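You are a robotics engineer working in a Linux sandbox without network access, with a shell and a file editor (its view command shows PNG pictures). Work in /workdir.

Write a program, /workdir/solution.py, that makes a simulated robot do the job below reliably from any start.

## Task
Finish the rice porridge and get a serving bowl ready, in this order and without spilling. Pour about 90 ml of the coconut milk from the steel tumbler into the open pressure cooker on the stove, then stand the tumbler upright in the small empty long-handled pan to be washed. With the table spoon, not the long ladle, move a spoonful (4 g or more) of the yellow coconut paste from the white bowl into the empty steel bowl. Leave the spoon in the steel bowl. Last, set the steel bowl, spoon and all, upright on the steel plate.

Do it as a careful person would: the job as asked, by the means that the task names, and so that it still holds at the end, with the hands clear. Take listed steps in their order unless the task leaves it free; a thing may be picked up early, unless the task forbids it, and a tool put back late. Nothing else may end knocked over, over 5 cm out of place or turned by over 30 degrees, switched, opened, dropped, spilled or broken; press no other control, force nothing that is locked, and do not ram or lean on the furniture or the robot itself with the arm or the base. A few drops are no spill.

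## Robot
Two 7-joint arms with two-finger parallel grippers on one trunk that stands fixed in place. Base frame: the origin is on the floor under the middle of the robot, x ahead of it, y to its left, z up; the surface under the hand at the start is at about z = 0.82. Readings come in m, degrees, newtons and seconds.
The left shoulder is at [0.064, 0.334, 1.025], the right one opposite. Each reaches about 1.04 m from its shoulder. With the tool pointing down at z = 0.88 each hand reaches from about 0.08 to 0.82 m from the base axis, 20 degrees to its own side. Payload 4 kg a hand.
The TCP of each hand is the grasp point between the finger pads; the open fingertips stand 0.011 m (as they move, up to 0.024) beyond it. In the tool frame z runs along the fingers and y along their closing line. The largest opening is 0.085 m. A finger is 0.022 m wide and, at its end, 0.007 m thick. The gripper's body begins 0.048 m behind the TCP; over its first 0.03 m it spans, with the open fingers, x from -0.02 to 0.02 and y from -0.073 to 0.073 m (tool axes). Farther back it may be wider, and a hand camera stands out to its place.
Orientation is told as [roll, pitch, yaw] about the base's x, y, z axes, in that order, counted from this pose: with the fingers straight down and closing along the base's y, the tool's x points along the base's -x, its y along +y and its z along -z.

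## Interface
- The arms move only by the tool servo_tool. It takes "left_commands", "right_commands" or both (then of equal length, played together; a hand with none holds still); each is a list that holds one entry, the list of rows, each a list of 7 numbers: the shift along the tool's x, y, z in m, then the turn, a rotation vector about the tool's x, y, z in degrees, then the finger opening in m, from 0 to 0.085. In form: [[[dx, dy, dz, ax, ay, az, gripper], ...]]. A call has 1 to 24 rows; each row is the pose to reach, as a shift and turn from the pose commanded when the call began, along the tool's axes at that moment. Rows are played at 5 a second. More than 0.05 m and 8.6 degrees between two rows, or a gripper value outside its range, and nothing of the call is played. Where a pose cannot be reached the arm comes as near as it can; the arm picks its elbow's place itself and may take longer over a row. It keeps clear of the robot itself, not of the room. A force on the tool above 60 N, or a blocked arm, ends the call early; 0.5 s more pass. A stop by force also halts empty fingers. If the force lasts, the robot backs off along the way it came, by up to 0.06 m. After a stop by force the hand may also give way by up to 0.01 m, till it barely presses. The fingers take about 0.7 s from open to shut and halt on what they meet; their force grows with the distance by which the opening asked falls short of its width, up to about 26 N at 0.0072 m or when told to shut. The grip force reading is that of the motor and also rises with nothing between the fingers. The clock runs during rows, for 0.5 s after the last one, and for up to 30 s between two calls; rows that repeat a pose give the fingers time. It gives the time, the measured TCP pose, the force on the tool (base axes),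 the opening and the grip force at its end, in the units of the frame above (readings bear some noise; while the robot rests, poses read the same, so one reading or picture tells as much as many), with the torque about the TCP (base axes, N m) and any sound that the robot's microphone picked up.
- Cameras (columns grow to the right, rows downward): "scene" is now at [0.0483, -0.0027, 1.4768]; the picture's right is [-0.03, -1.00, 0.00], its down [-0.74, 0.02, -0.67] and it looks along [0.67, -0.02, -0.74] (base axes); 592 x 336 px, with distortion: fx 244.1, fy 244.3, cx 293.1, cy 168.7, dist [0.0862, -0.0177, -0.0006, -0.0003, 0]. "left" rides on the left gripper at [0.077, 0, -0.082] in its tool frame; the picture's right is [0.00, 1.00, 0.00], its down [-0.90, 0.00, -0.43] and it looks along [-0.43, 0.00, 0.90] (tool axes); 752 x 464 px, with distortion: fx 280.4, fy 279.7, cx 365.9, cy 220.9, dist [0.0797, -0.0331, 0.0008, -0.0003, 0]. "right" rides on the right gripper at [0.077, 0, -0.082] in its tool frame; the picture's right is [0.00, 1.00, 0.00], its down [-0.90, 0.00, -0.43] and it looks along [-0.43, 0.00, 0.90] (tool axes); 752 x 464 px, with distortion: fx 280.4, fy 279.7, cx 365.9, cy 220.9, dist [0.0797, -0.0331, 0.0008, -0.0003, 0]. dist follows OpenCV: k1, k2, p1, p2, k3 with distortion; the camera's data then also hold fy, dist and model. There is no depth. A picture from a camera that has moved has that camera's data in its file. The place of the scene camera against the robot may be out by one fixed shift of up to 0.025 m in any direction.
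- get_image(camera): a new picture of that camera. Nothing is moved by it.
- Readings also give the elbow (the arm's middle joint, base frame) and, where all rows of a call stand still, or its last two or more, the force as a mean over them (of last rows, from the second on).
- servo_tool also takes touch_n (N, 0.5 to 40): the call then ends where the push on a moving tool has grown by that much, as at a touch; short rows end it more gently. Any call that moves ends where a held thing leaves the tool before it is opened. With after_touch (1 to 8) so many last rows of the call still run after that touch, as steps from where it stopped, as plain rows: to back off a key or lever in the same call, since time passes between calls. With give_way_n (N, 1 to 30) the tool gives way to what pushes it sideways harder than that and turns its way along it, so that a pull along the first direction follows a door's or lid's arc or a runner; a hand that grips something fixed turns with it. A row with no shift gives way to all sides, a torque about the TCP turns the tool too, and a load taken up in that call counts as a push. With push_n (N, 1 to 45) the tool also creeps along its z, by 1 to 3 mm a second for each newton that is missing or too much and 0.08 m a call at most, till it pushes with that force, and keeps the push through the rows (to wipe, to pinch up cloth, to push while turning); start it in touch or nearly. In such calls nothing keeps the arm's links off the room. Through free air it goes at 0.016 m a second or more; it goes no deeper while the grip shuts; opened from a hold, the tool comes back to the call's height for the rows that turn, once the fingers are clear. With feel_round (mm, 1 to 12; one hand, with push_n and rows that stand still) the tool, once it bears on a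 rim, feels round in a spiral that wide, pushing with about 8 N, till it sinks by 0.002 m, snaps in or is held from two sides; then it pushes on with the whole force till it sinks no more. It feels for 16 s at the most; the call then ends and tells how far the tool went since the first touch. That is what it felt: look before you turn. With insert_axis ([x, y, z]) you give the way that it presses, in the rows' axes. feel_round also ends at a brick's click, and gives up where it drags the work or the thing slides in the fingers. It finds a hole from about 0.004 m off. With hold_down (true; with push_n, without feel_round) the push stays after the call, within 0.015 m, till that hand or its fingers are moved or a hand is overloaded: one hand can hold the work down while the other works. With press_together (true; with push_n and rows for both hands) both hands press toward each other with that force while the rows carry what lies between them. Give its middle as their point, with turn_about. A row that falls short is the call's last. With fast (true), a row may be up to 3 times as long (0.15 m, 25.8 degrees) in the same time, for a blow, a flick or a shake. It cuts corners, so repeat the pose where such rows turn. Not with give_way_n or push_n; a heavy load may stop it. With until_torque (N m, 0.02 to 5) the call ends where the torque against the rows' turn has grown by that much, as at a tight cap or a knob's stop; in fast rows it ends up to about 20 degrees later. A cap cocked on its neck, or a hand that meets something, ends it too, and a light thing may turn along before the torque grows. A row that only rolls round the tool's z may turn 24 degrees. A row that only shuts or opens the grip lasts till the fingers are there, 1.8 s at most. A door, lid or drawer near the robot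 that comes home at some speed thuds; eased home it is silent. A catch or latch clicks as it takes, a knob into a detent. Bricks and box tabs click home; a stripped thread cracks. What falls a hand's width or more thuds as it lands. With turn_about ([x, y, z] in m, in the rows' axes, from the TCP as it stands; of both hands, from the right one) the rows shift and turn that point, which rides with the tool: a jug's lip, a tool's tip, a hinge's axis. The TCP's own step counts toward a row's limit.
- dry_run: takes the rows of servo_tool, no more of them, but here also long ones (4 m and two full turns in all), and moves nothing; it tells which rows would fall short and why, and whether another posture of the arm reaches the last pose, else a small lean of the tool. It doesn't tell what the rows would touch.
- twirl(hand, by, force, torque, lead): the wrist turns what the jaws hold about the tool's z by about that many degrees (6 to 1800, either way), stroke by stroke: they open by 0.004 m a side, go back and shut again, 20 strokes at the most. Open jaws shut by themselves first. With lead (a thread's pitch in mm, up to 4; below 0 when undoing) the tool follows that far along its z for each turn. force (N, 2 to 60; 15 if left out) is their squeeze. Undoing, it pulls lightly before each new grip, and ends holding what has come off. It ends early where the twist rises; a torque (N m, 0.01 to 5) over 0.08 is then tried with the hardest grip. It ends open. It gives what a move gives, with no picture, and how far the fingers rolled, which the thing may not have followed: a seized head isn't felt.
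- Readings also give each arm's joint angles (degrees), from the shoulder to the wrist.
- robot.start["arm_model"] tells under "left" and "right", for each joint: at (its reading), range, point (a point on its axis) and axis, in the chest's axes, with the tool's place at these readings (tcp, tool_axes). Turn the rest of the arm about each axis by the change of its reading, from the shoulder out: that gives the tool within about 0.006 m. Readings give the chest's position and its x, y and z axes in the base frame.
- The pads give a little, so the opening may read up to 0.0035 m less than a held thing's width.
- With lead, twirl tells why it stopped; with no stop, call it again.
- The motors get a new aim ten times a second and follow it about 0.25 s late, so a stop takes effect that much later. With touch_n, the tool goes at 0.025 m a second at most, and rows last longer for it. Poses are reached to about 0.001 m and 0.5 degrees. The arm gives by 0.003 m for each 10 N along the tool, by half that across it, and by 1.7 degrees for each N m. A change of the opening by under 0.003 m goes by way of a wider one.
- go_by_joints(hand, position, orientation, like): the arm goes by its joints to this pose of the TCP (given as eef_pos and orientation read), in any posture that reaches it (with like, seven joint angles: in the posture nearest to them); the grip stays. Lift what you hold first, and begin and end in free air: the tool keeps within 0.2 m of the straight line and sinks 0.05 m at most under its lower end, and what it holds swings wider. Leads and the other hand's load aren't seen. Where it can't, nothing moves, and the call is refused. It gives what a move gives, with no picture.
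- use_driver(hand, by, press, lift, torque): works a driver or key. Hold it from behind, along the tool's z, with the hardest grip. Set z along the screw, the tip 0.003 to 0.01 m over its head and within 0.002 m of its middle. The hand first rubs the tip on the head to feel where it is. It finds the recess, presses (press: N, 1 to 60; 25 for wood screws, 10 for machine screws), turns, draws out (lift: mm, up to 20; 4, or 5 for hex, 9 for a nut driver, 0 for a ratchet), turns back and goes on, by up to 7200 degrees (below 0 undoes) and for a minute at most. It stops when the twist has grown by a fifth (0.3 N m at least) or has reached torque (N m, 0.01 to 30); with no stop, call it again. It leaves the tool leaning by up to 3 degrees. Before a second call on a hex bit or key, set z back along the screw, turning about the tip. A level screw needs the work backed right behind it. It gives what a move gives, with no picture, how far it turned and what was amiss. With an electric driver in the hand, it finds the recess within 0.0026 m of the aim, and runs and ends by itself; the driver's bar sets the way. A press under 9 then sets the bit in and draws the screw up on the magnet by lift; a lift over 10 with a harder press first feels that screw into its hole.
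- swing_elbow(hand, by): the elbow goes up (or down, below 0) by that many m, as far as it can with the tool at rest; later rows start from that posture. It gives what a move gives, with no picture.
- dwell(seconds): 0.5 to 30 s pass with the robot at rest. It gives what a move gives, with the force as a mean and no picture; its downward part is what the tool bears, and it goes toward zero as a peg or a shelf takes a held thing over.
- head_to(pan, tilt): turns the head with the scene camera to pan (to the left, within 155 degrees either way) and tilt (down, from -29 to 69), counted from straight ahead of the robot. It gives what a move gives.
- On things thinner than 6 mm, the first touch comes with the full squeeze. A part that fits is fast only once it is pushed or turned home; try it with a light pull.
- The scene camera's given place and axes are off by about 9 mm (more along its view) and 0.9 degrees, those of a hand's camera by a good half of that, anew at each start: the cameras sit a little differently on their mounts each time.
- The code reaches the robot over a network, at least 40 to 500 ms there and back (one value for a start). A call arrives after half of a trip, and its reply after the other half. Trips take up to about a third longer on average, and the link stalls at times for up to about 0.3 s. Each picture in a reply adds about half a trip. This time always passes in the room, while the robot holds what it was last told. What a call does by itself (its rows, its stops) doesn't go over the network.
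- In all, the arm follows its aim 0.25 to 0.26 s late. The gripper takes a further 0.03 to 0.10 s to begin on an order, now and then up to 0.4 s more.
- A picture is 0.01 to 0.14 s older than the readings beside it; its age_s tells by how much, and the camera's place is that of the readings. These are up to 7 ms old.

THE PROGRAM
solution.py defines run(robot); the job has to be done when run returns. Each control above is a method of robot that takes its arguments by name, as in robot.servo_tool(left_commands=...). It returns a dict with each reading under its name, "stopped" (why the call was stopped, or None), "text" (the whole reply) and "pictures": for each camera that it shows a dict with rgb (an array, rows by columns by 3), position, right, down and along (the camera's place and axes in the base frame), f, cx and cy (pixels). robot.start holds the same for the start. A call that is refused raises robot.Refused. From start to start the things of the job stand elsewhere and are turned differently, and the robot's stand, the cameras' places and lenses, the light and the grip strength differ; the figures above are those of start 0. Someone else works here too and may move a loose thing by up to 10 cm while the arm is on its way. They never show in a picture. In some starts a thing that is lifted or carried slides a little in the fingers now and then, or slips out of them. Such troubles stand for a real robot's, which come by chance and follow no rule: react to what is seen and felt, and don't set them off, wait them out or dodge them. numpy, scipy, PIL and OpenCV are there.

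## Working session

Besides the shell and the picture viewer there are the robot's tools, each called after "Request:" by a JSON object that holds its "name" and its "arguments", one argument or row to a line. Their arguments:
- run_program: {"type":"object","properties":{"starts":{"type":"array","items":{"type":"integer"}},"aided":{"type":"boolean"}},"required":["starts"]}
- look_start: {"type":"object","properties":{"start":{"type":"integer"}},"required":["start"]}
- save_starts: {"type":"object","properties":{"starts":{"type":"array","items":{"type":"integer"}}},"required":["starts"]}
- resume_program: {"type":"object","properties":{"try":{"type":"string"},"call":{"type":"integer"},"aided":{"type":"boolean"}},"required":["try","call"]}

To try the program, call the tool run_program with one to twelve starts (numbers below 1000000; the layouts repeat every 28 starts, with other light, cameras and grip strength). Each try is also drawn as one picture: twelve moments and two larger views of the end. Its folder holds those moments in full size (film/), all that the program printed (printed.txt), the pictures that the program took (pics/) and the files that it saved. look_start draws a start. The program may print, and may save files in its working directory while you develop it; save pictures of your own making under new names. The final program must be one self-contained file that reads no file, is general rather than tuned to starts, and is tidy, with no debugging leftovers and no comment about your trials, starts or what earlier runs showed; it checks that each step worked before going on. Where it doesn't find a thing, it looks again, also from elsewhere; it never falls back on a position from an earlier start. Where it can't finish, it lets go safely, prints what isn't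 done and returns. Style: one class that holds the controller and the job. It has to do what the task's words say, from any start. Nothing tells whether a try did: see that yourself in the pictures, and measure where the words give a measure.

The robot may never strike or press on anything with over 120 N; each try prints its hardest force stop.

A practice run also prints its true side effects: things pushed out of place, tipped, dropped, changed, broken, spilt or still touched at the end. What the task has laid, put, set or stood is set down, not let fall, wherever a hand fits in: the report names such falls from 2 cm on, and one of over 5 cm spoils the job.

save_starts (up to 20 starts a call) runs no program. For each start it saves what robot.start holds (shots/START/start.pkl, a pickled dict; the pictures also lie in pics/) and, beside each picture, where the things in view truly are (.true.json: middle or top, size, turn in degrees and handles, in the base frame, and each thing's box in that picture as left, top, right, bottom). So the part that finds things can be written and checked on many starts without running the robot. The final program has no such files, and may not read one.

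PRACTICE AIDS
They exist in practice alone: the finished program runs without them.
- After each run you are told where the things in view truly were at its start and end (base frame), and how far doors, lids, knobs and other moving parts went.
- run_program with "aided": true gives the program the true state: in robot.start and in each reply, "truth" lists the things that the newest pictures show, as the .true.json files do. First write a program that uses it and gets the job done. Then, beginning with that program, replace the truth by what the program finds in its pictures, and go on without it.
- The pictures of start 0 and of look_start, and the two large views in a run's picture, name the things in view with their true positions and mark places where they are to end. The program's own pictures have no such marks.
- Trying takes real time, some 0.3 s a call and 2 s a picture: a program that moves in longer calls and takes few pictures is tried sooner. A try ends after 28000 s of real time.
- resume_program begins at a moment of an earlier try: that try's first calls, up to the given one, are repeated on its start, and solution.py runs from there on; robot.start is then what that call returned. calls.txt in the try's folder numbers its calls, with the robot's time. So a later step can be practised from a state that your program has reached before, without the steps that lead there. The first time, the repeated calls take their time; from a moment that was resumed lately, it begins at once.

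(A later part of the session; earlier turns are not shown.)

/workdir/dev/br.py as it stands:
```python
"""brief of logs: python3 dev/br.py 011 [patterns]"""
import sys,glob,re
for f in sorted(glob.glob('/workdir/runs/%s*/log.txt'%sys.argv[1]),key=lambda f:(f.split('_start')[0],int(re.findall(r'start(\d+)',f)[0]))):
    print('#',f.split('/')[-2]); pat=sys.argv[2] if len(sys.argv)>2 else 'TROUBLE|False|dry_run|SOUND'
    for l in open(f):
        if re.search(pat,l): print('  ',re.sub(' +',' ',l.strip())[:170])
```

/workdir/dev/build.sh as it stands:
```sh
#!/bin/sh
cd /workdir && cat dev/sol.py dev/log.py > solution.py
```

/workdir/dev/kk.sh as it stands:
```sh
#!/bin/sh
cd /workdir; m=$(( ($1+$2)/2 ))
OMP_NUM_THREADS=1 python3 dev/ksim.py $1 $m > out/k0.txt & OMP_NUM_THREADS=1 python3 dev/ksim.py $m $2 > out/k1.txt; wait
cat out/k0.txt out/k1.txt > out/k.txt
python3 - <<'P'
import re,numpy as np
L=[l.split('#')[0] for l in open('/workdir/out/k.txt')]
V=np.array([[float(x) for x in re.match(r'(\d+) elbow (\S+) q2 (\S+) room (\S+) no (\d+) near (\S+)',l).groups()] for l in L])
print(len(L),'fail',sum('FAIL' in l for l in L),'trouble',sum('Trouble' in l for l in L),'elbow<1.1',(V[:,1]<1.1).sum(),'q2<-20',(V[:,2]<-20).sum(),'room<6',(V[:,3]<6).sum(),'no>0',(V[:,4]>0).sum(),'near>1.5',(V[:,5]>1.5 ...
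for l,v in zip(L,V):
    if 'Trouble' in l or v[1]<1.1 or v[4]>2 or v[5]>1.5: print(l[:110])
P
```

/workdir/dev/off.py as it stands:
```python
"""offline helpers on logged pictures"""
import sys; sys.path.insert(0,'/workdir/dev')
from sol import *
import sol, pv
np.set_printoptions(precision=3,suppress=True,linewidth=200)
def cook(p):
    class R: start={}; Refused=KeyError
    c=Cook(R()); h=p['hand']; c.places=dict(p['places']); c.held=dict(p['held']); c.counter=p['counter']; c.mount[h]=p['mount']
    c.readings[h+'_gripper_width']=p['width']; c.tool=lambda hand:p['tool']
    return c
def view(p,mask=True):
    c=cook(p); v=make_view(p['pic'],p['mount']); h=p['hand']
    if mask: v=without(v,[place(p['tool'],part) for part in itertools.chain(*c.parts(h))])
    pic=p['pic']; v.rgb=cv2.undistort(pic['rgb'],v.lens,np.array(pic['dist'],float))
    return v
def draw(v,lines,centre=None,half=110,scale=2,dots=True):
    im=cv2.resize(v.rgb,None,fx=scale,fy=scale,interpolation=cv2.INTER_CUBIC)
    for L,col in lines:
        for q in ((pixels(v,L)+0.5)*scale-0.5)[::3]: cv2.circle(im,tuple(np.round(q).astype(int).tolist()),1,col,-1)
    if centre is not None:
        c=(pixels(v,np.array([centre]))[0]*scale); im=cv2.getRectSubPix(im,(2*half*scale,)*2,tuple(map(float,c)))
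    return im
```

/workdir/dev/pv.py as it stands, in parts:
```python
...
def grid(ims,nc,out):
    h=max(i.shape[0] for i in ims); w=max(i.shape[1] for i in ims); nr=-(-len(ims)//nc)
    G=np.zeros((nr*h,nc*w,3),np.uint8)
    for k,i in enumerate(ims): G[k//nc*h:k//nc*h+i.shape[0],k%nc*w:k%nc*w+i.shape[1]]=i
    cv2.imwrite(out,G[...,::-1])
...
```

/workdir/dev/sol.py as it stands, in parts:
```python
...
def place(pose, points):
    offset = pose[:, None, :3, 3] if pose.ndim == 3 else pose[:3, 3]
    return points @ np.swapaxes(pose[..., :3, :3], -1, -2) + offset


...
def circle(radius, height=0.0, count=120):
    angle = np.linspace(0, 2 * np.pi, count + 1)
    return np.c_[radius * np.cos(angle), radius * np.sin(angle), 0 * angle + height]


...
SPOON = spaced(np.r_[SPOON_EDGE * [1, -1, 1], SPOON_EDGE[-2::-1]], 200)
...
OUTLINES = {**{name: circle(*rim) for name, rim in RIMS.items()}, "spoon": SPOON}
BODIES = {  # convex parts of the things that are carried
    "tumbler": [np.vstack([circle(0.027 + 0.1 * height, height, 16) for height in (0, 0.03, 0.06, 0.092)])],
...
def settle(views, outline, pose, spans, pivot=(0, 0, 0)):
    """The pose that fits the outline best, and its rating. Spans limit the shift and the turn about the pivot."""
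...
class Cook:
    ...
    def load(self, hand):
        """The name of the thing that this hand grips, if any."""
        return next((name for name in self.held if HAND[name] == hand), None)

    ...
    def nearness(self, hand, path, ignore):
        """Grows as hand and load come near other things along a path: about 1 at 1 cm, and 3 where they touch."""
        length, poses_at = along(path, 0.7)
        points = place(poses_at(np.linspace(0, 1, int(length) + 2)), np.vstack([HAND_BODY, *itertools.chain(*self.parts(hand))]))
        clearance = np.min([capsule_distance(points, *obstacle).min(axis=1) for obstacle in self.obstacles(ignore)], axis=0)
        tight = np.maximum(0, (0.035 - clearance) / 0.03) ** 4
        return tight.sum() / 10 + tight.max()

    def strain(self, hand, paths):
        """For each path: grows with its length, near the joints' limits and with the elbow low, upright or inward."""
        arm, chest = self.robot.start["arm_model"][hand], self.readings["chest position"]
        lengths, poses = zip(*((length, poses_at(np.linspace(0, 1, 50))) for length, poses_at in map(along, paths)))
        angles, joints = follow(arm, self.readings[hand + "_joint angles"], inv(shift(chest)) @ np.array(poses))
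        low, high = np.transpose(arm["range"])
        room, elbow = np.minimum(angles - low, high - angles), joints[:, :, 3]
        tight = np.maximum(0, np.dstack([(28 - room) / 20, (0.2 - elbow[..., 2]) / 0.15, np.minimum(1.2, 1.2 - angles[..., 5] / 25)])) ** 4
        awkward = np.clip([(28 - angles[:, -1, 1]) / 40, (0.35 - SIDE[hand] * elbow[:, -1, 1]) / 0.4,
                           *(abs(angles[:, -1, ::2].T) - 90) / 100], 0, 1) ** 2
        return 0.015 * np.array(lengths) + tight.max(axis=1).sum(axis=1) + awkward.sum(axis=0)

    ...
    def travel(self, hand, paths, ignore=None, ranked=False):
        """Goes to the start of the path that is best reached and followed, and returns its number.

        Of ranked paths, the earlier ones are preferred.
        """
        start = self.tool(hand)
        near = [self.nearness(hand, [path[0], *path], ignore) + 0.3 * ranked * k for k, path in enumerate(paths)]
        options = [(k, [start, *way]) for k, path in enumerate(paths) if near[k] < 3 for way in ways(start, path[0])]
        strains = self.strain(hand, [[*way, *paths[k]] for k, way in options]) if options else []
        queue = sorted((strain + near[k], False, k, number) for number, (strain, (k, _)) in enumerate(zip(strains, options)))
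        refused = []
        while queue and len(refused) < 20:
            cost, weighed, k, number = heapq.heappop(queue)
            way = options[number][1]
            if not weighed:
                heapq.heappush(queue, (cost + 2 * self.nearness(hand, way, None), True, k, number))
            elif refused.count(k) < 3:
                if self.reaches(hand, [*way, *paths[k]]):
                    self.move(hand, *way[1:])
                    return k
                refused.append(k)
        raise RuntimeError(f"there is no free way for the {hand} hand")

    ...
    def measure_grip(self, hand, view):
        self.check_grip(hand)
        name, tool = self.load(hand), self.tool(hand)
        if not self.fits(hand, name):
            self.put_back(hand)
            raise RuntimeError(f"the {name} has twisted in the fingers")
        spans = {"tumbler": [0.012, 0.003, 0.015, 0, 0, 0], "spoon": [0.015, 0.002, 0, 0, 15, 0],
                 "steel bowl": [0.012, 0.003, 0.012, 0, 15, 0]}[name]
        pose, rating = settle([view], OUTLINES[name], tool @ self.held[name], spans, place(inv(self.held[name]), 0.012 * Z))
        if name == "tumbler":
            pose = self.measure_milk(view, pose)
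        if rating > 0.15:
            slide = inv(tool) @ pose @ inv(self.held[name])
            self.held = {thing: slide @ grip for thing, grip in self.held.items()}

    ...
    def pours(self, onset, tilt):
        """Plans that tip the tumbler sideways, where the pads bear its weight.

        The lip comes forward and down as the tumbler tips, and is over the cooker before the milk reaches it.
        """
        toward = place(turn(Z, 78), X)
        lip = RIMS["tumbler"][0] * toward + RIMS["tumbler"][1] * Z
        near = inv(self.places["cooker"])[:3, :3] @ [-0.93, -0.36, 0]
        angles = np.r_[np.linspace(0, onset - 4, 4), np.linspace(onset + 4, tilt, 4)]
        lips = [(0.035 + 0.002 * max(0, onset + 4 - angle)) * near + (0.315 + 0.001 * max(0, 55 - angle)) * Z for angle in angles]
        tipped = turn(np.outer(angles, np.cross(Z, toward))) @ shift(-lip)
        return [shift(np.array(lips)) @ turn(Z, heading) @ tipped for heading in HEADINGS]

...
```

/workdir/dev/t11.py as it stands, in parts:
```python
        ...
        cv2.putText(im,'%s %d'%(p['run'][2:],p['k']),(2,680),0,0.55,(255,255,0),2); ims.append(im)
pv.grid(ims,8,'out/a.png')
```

```bash
cd /workdir && python3 dev/br.py 014 'TROUBLE|False|SOUND|milk [0-9N]|laid' | cut -c1-130; grep -c dry_run runs/014*/log.txt
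```

```text
# 014_start4
   grip tumbler [-2.816 -1.7 0.06 ] [-0. 2.088 -0. ] w 0.0656 milk 150.6 err [-1.481 -0.981 -0.597] tilt 0/2
   grip tumbler [0.303 0. 0.375] [ 0. -0.002 -0. ] w 0.0656 milk 149.9 err [-1.166 -0.982 -0.133] tilt 0/2
   grip tumbler [0.025 0.05 1.01 ] [-0. -0.834 -0. ] w 0.0656 milk 145.2 err [-0.517 -2.353 0.32 ] tilt 2/1
   grip tumbler [ 1.554 -0.075 -0.366] [-0. -0.79 0. ] w 0.0656 milk 54.7 err [ 0.174 -1.568 -0.068] tilt 1/1
   grip tumbler [1.149 0.425 0. ] [-0. 0.158 0. ] w 0.0651 milk 55.3 err [-0.023 0.04 0.212] tilt 1/0
   laid 2 True 0.28 yaw 120 true 121 27
   laid 1 True 0.19 yaw 120 true 121 27
   laid 1 True 0.24 yaw 119 true 121 27
   laid 2 True 0.39 yaw -21 true -20 25
   laid 2 True 0.39 yaw -21 true -20 25
# 014_start8
   grip tumbler [ 0.335 -1.75 -0.125] [0. 0.167 0. ] w 0.0656 milk 149.9 err [-0.386 -0.436 0.462] tilt 0/0
   grip tumbler [ 0.179 -0.35 0.125] [0. 0.013 0. ] w 0.0656 milk 150.7 err [-0.008 -0.308 0.587] tilt 0/0
   121 TROUBLE the tumbler has slipped out of the fingers call 53 [(0.0852, [-36.5, 28.8, -4.3, 55.6, 2.4, 85.7, -2.1]), (0.0002, 
   spot tumbler 1 0.015 False 0.33 [0.688 0.116] 0 err [-6.213 -1.218] yaw -23
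   grip tumbler [-2.609 1.55 0.742] [-0. 2.903 0. ] w 0.0642 milk 151.4 err [-0.88 -0.011 -0.834] tilt 4/3
   grip tumbler [0.084 0.05 0.376] [-0. 0.199 -0. ] w 0.0642 milk 149.2 err [-0.651 0.127 -0.372] tilt 4/3
   grip tumbler [-2.632 -0.275 0.493] [-0. 2.917 -0. ] w 0.0634 milk 150.0 err [-0.473 -0.154 -0.256] tilt 3/3
   grip tumbler [-1.2 0.175 3.064] [0. 2.142 0. ] w 0.0634 milk 56.8 err [-0.531 -1.014 -0.535] tilt 3/2
   grip tumbler [-1.156 0.2 1.086] [ 0. 2.492 -0. ] w 0.0627 milk 55.9 err [-0.893 -0.188 -0.633] tilt 3/3
   laid 2 True 0.36 yaw 82 true 80 27
   laid 1 True 0.23 yaw 79 true 80 27
   laid 1 True 0.24 yaw 81 true 80 27
   laid 2 True 0.25 yaw -52 true -52 27
   laid 2 True 0.25 yaw -52 true -52 27
# 014_start9
   grip tumbler [-0.836 -0.375 0.007] [0. 0.716 0. ] w 0.0658 milk 150.5 err [-0.327 -1.814 0.034] tilt 0/1
   grip tumbler [ 0.66 -0. 0.002] [ 0. -0.415 0. ] w 0.0658 milk 148.9 err [-0.27 -1.493 0.131] tilt 0/0
   grip tumbler [ 0.813 0.825 -3.864] [-0. -0.89 -0. ] w 0.0658 milk 156.6 err [-1.399 -0.272 -3.927] tilt 0/1
   grip tumbler [-0.533 -1.15 3.129] [-0. 0.525 0. ] w 0.0658 milk 57.2 err [-0.501 -1.059 -0.45 ] tilt 1/1
   grip tumbler [ 0.373 -0.325 0.25 ] [-0. -0.046 -0. ] w 0.0658 milk 56.6 err [-1.334 0.862 0.242] tilt 0/0
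   laid 2 True 0.32 yaw 121 true 121 26
   laid 1 True 0.23 yaw 121 true 121 26
   laid 1 True 0.19 yaw 112 true 121 26
   laid 2 True 0.43 yaw 0 true 1 26
   laid 2 True 0.43 yaw 0 true 1 26
# 014_start12
   grip tumbler [-0.395 0.1 -0.874] [-0. 0.312 0. ] w 0.0659 milk 150.6 err [ 0.906 -0.136 0.079] tilt 0/0
   grip tumbler [ 0.426 -0.05 0.251] [ 0. -0.205 0. ] w 0.0659 milk 150.7 err [0.818 0.117 0.328] tilt 0/0
   grip tumbler [-1.916 0.875 -4.223] [-0. 1.396 -0. ] w 0.0659 milk 162.2 err [-1.273 -1.254 -4.799] tilt 0/1
   grip tumbler [ 1.028 0.125 -0.874] [ 0. -0.27 0. ] w 0.0659 milk 70.6 err [-0.47 -0.698 -5.466] tilt 1/0
   grip tumbler [ 0.479 -1.45 5.515] [-0. -1.057 -0. ] w 0.0659 milk 62.2 err [-2.032 0.633 0.057] tilt 1/1
   laid 2 True 0.30 yaw -48 true -50 27
   laid 1 True 0.28 yaw -50 true -50 27
   laid 1 True 0.27 yaw -52 true -50 27
   laid 2 True 0.38 yaw -163 true -165 26
   laid 2 True 0.38 yaw -163 true -165 26
# 014_start14
   grip tumbler [-0.97 0. 1.375] [-0. -0.082 -0. ] w 0.0639 milk 147.3 err [ 0.168 -0.897 0.407] tilt 0/0
   grip tumbler [0.233 0.025 0. ] [ 0. -0.147 0. ] w 0.0639 milk 147.3 err [ 0.203 -0.788 0.508] tilt 0/0
   grip tumbler [-1.697 -1.025 -1.21 ] [-0. 1.699 0. ] w 0.0639 milk 150.3 err [ 0.383 -1.676 -0.648] tilt 1/2
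   grip tumbler [1.069 0.075 0.502] [-0. -0.421 -0. ] w 0.0639 milk 56.1 err [ 0.427 -1.758 0.246] tilt 1/0
   grip tumbler [ 0.855 1.4 -0.374] [-0. -0.223 -0. ] w 0.0639 milk 53.9 err [-0.594 -0.506 -0.248] tilt 1/0
   laid 2 True 0.26 yaw -58 true -60 26
   laid 1 True 0.25 yaw -62 true -60 26
   laid 1 True 0.21 yaw -61 true -60 26
   laid 2 True 0.38 yaw -158 true -163 25
   laid 2 True 0.38 yaw -158 true -163 25
# 014_start15
   grip tumbler [-1.718 -2. -1.34 ] [ 0. 1.586 -0. ] w 0.0657 milk 152.0 err [-1.926 -0.912 -1.055] tilt 0/2
   grip tumbler [-0.691 -0.15 0.63 ] [0. 0.624 0. ] w 0.0657 milk 151.3 err [-2.199 -1.062 -0.422] tilt 0/2
   grip tumbler [-0.38 -0.05 0.376] [-0. 0.239 0. ] w 0.0657 milk 148.2 err [-0.943 -2.221 0.079] tilt 2/0
   grip tumbler [ 1.503 -0.025 -0.363] [ 0. -0.946 -0. ] w 0.0657 milk 64.4 err [ 0.388 -2.009 -0.975] tilt 2/1
   grip tumbler [ 0.688 -0.075 0.774] [-0. -1.315 -0. ] w 0.0657 milk 62.6 err [-2.292 1.182 0.517] tilt 2/1
   laid 2 True 0.36 yaw -101 true -100 26
   laid 1 True 0.28 yaw -97 true -100 26
   laid 1 True 0.26 yaw -99 true -100 26
   laid 2 True 0.32 yaw -135 true -141 26
   laid 2 True 0.32 yaw -135 true -141 26
runs/014_start12/log.txt:12
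runs/014_start14/log.txt:0
runs/014_start15/log.txt:0
runs/014_start4/log.txt:0
runs/014_start8/log.txt:8
runs/014_start9/log.txt:0
```

```bash
cd /workdir && cat > dev/t16.py <<'E'
from off import *
ims=[]
for run in ('014_start12','014_start9','014_start15'):
    P=pv.load(run)
    K=[k for k,p in enumerate(P) if 'tumbler' in p['held']]
    print(run,K)
    for k in K[1:4]:
        p=P[k]; c=cook(p); v=view(p,False); c.measure_grip('right',v); pose=p['tool']@c.held['tumbler']
        im=draw(v,[(place(pose,OUTLINES['tumbler'])[::2],(255,0,0))],centre=place(pose,0.085*Z),half=100,scale=2)
        cv2.putText(im,'%.0f'%c.milk,(4,20),0,0.7,(255,255,0),2); ims.append(im)
pv.grid(ims,3,'out/a.png')
E
python3 dev/t16.py
```

```text
014_start12 [10, 11, 12, 13, 14]
014_start9 [10, 11, 12, 13, 14]
014_start15 [10, 11, 12, 13, 14]
```

View /workdir/out/a.png

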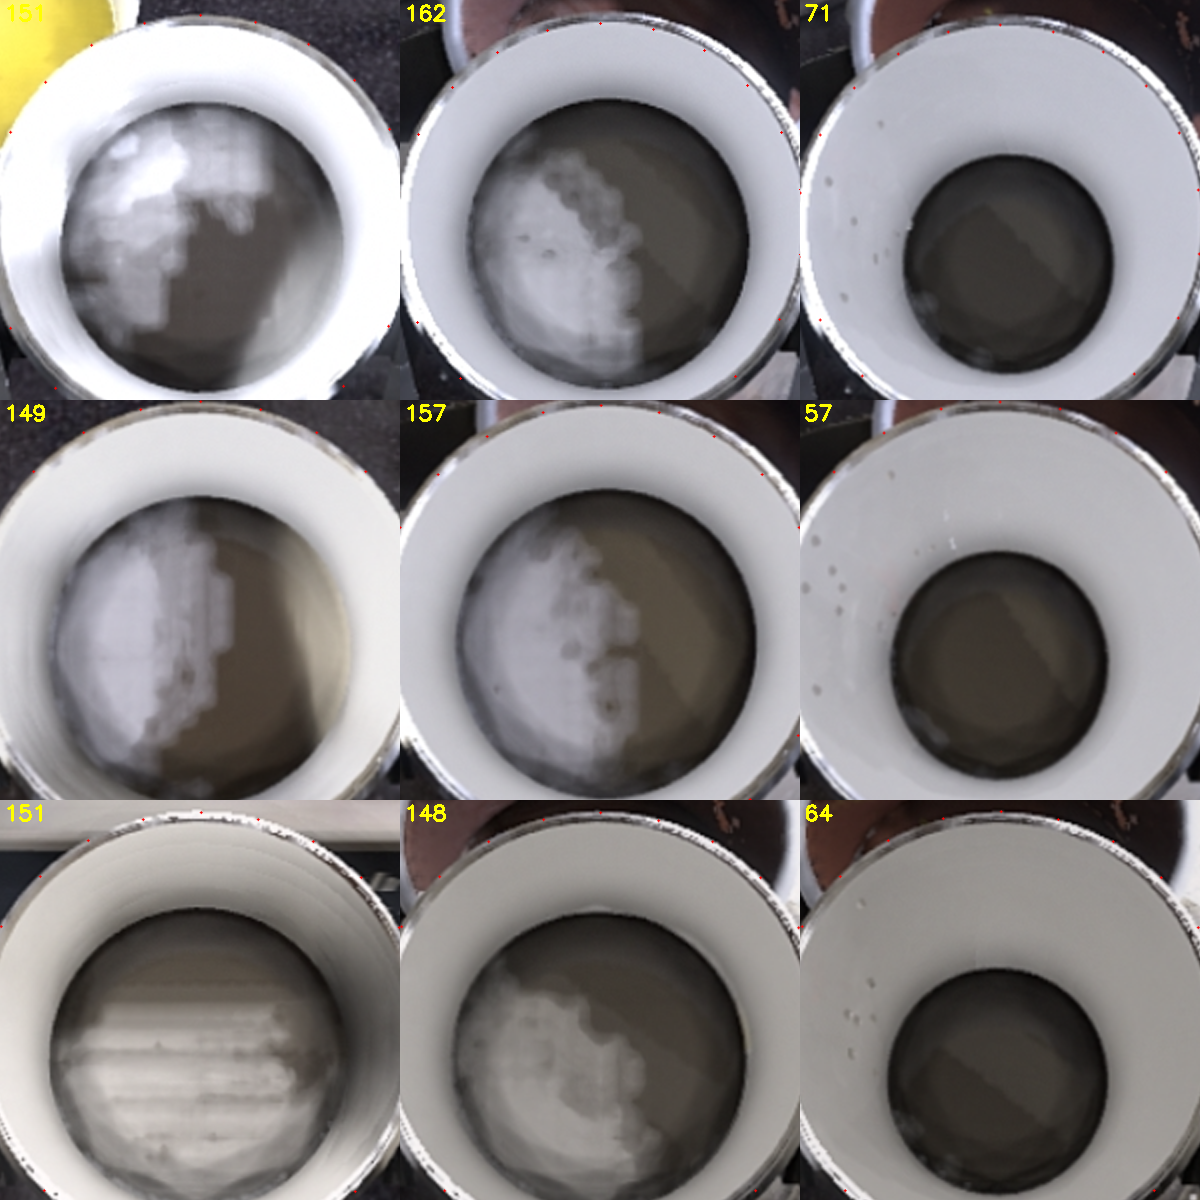

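```bash
cd /workdir && cat > dev/t17.py <<'E'
from off import *
import glob,pickle
D=[]
for f in sorted(glob.glob('/workdir/runs/01[0124]_*/pics.pkl')):
    run=f.split('/')[-2]; P=pv.load(run)
    K=[k for k,p in enumerate(P) if 'tumbler' in p['held'] and 'tumbler' in p['T']]
    for k in K: D.append((run,k,P[k],view(P[k],False)))
print(len(D))
h=0.091
for label,o in [('outer',circle(0.0358,h)),('in+out',np.vstack([circle(0.0358,h),circle(0.0338,h)])),('in+out2',np.vstack([circle(0.0360,h),circle(0.0336,h)])),('in+out3',np.vstack([circle(0.0358,h),circle(0.0342,h)]))]:
    sol.OUTLINES['tumbler']=o; E=[];M=[]
    for run,k,p,v in D:
        c=cook(p); c.measure_grip('right',v); pose=p['tool']@c.held['tumbler']
        E.append((place(pose,0.046*Z)-p['T']['tumbler'][0])*1000); M.append(c.milk or 0)
    E=np.array(E);M=np.array(M); F=M[M>100]; G=M[M<100]
    print(label,'z mean %.1f sd %.1f min %.1f max %.1f'%(E[:,2].mean(),E[:,2].std(),E[:,2].min(),E[:,2].max()),'xy max %.1f'%norm(E[:,:2],axis=1).max(),'full',np.percentile(F,[0,10,50,90,100]).round(),'rest',np.percentile(G,[0,10,50,90,100]).round())
E
python3 dev/t17.py
```

```text
90
outer z mean -0.6 sd 1.0 min -5.5 max 0.7 xy max 3.0 full [140. 147. 150. 151. 162.] rest [51. 55. 60. 65. 71.]
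in+out z mean -0.6 sd 0.6 min -1.9 max 0.8 xy max 2.9 full [140. 147. 150. 151. 154.] rest [54. 55. 60. 65. 66.]
in+out2 z mean -0.7 sd 0.5 min -1.9 max 0.5 xy max 2.4 full [140. 148. 151. 152. 153.] rest [53. 55. 60. 64. 66.]
in+out3 z mean -0.9 sd 0.9 min -2.8 max 1.3 xy max 3.0 full [138. 147. 150. 154. 155.] rest [53. 56. 60. 67. 69.]
```

```bash
cd /workdir && python3 - <<'E'
s=open('dev/sol.py').read()
def rep(a,b):
    global s
    assert s.count(a)==1,(s.count(a),a)
    s=s.replace(a,b)
rep('''        spans = {"tumbler": [0.012, 0.003, 0.015, 0, 0, 0], "spoon": [0.015, 0.002, 0, 0, 15, 0],
                 "steel bowl": [0.012, 0.003, 0.012, 0, 15, 0]}[name]
        pose, rating = settle([view], OUTLINES[name], tool''','''        outline, spans = IN_HAND[name]
        pose, rating = settle([view], outline, tool''')
rep('''BODIES = {''','''IN_HAND = {  # the outline from close by, and how far the thing may slide and turn in the fingers
    "tumbler": (np.vstack([circle(0.036, 0.091), circle(0.0336, 0.091)]), [0.012, 0.003, 0.015, 0, 0, 0]),
    "spoon": (SPOON, [0.015, 0.002, 0, 0, 15, 0]),
    "steel bowl": (OUTLINES["steel bowl"], [0.012, 0.003, 0.012, 0, 15, 0])}
BODIES = {''')
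rep('''        tight = np.maximum(0, np.dstack([(28 - room) / 20, (0.2 - elbow[..., 2]) / 0.15, np.minimum(1.2, 1.2 - angles[..., 5] / 25)])) ** 4
''','''        tight = np.dstack([(28 - room) / 20, (0.2 - elbow[..., 2]) / 0.15, 1.2 - angles[..., 5] / 25]).clip(0, 1.3) ** 4
''')
rep('''                heapq.heappush(queue, (cost + 2 * self.nearness(hand, way, None), True, k, number))
''','''                tight = self.nearness(hand, way, None)
                heapq.heappush(queue, (cost + 2 * tight + tight**3, True, k, number))
''')
rep('(0.035 + 0.002 * max(0, onset + 4 - angle))','(0.045 + 0.0018 * max(0, onset + 4 - angle))')
open('dev/sol.py','w').write(s)
E
dev/kk.sh 0 60; dev/build.sh
```

```text
60 fail 0 trouble 0 elbow<1.1 2 q2<-20 1 room<6 3 no>0 1 near>1.5 2
20 elbow 1.02 q2 -7 room 8 no 0 near 0.7 12s  
47 elbow 1.20 q2 -5 room 8 no 2 near 5.8 28s  
53 elbow 1.25 q2 -8 room 8 no 0 near 2.0 13s  
56 elbow 1.03 q2 -5 room 8 no 0 near 1.1 20s  
```

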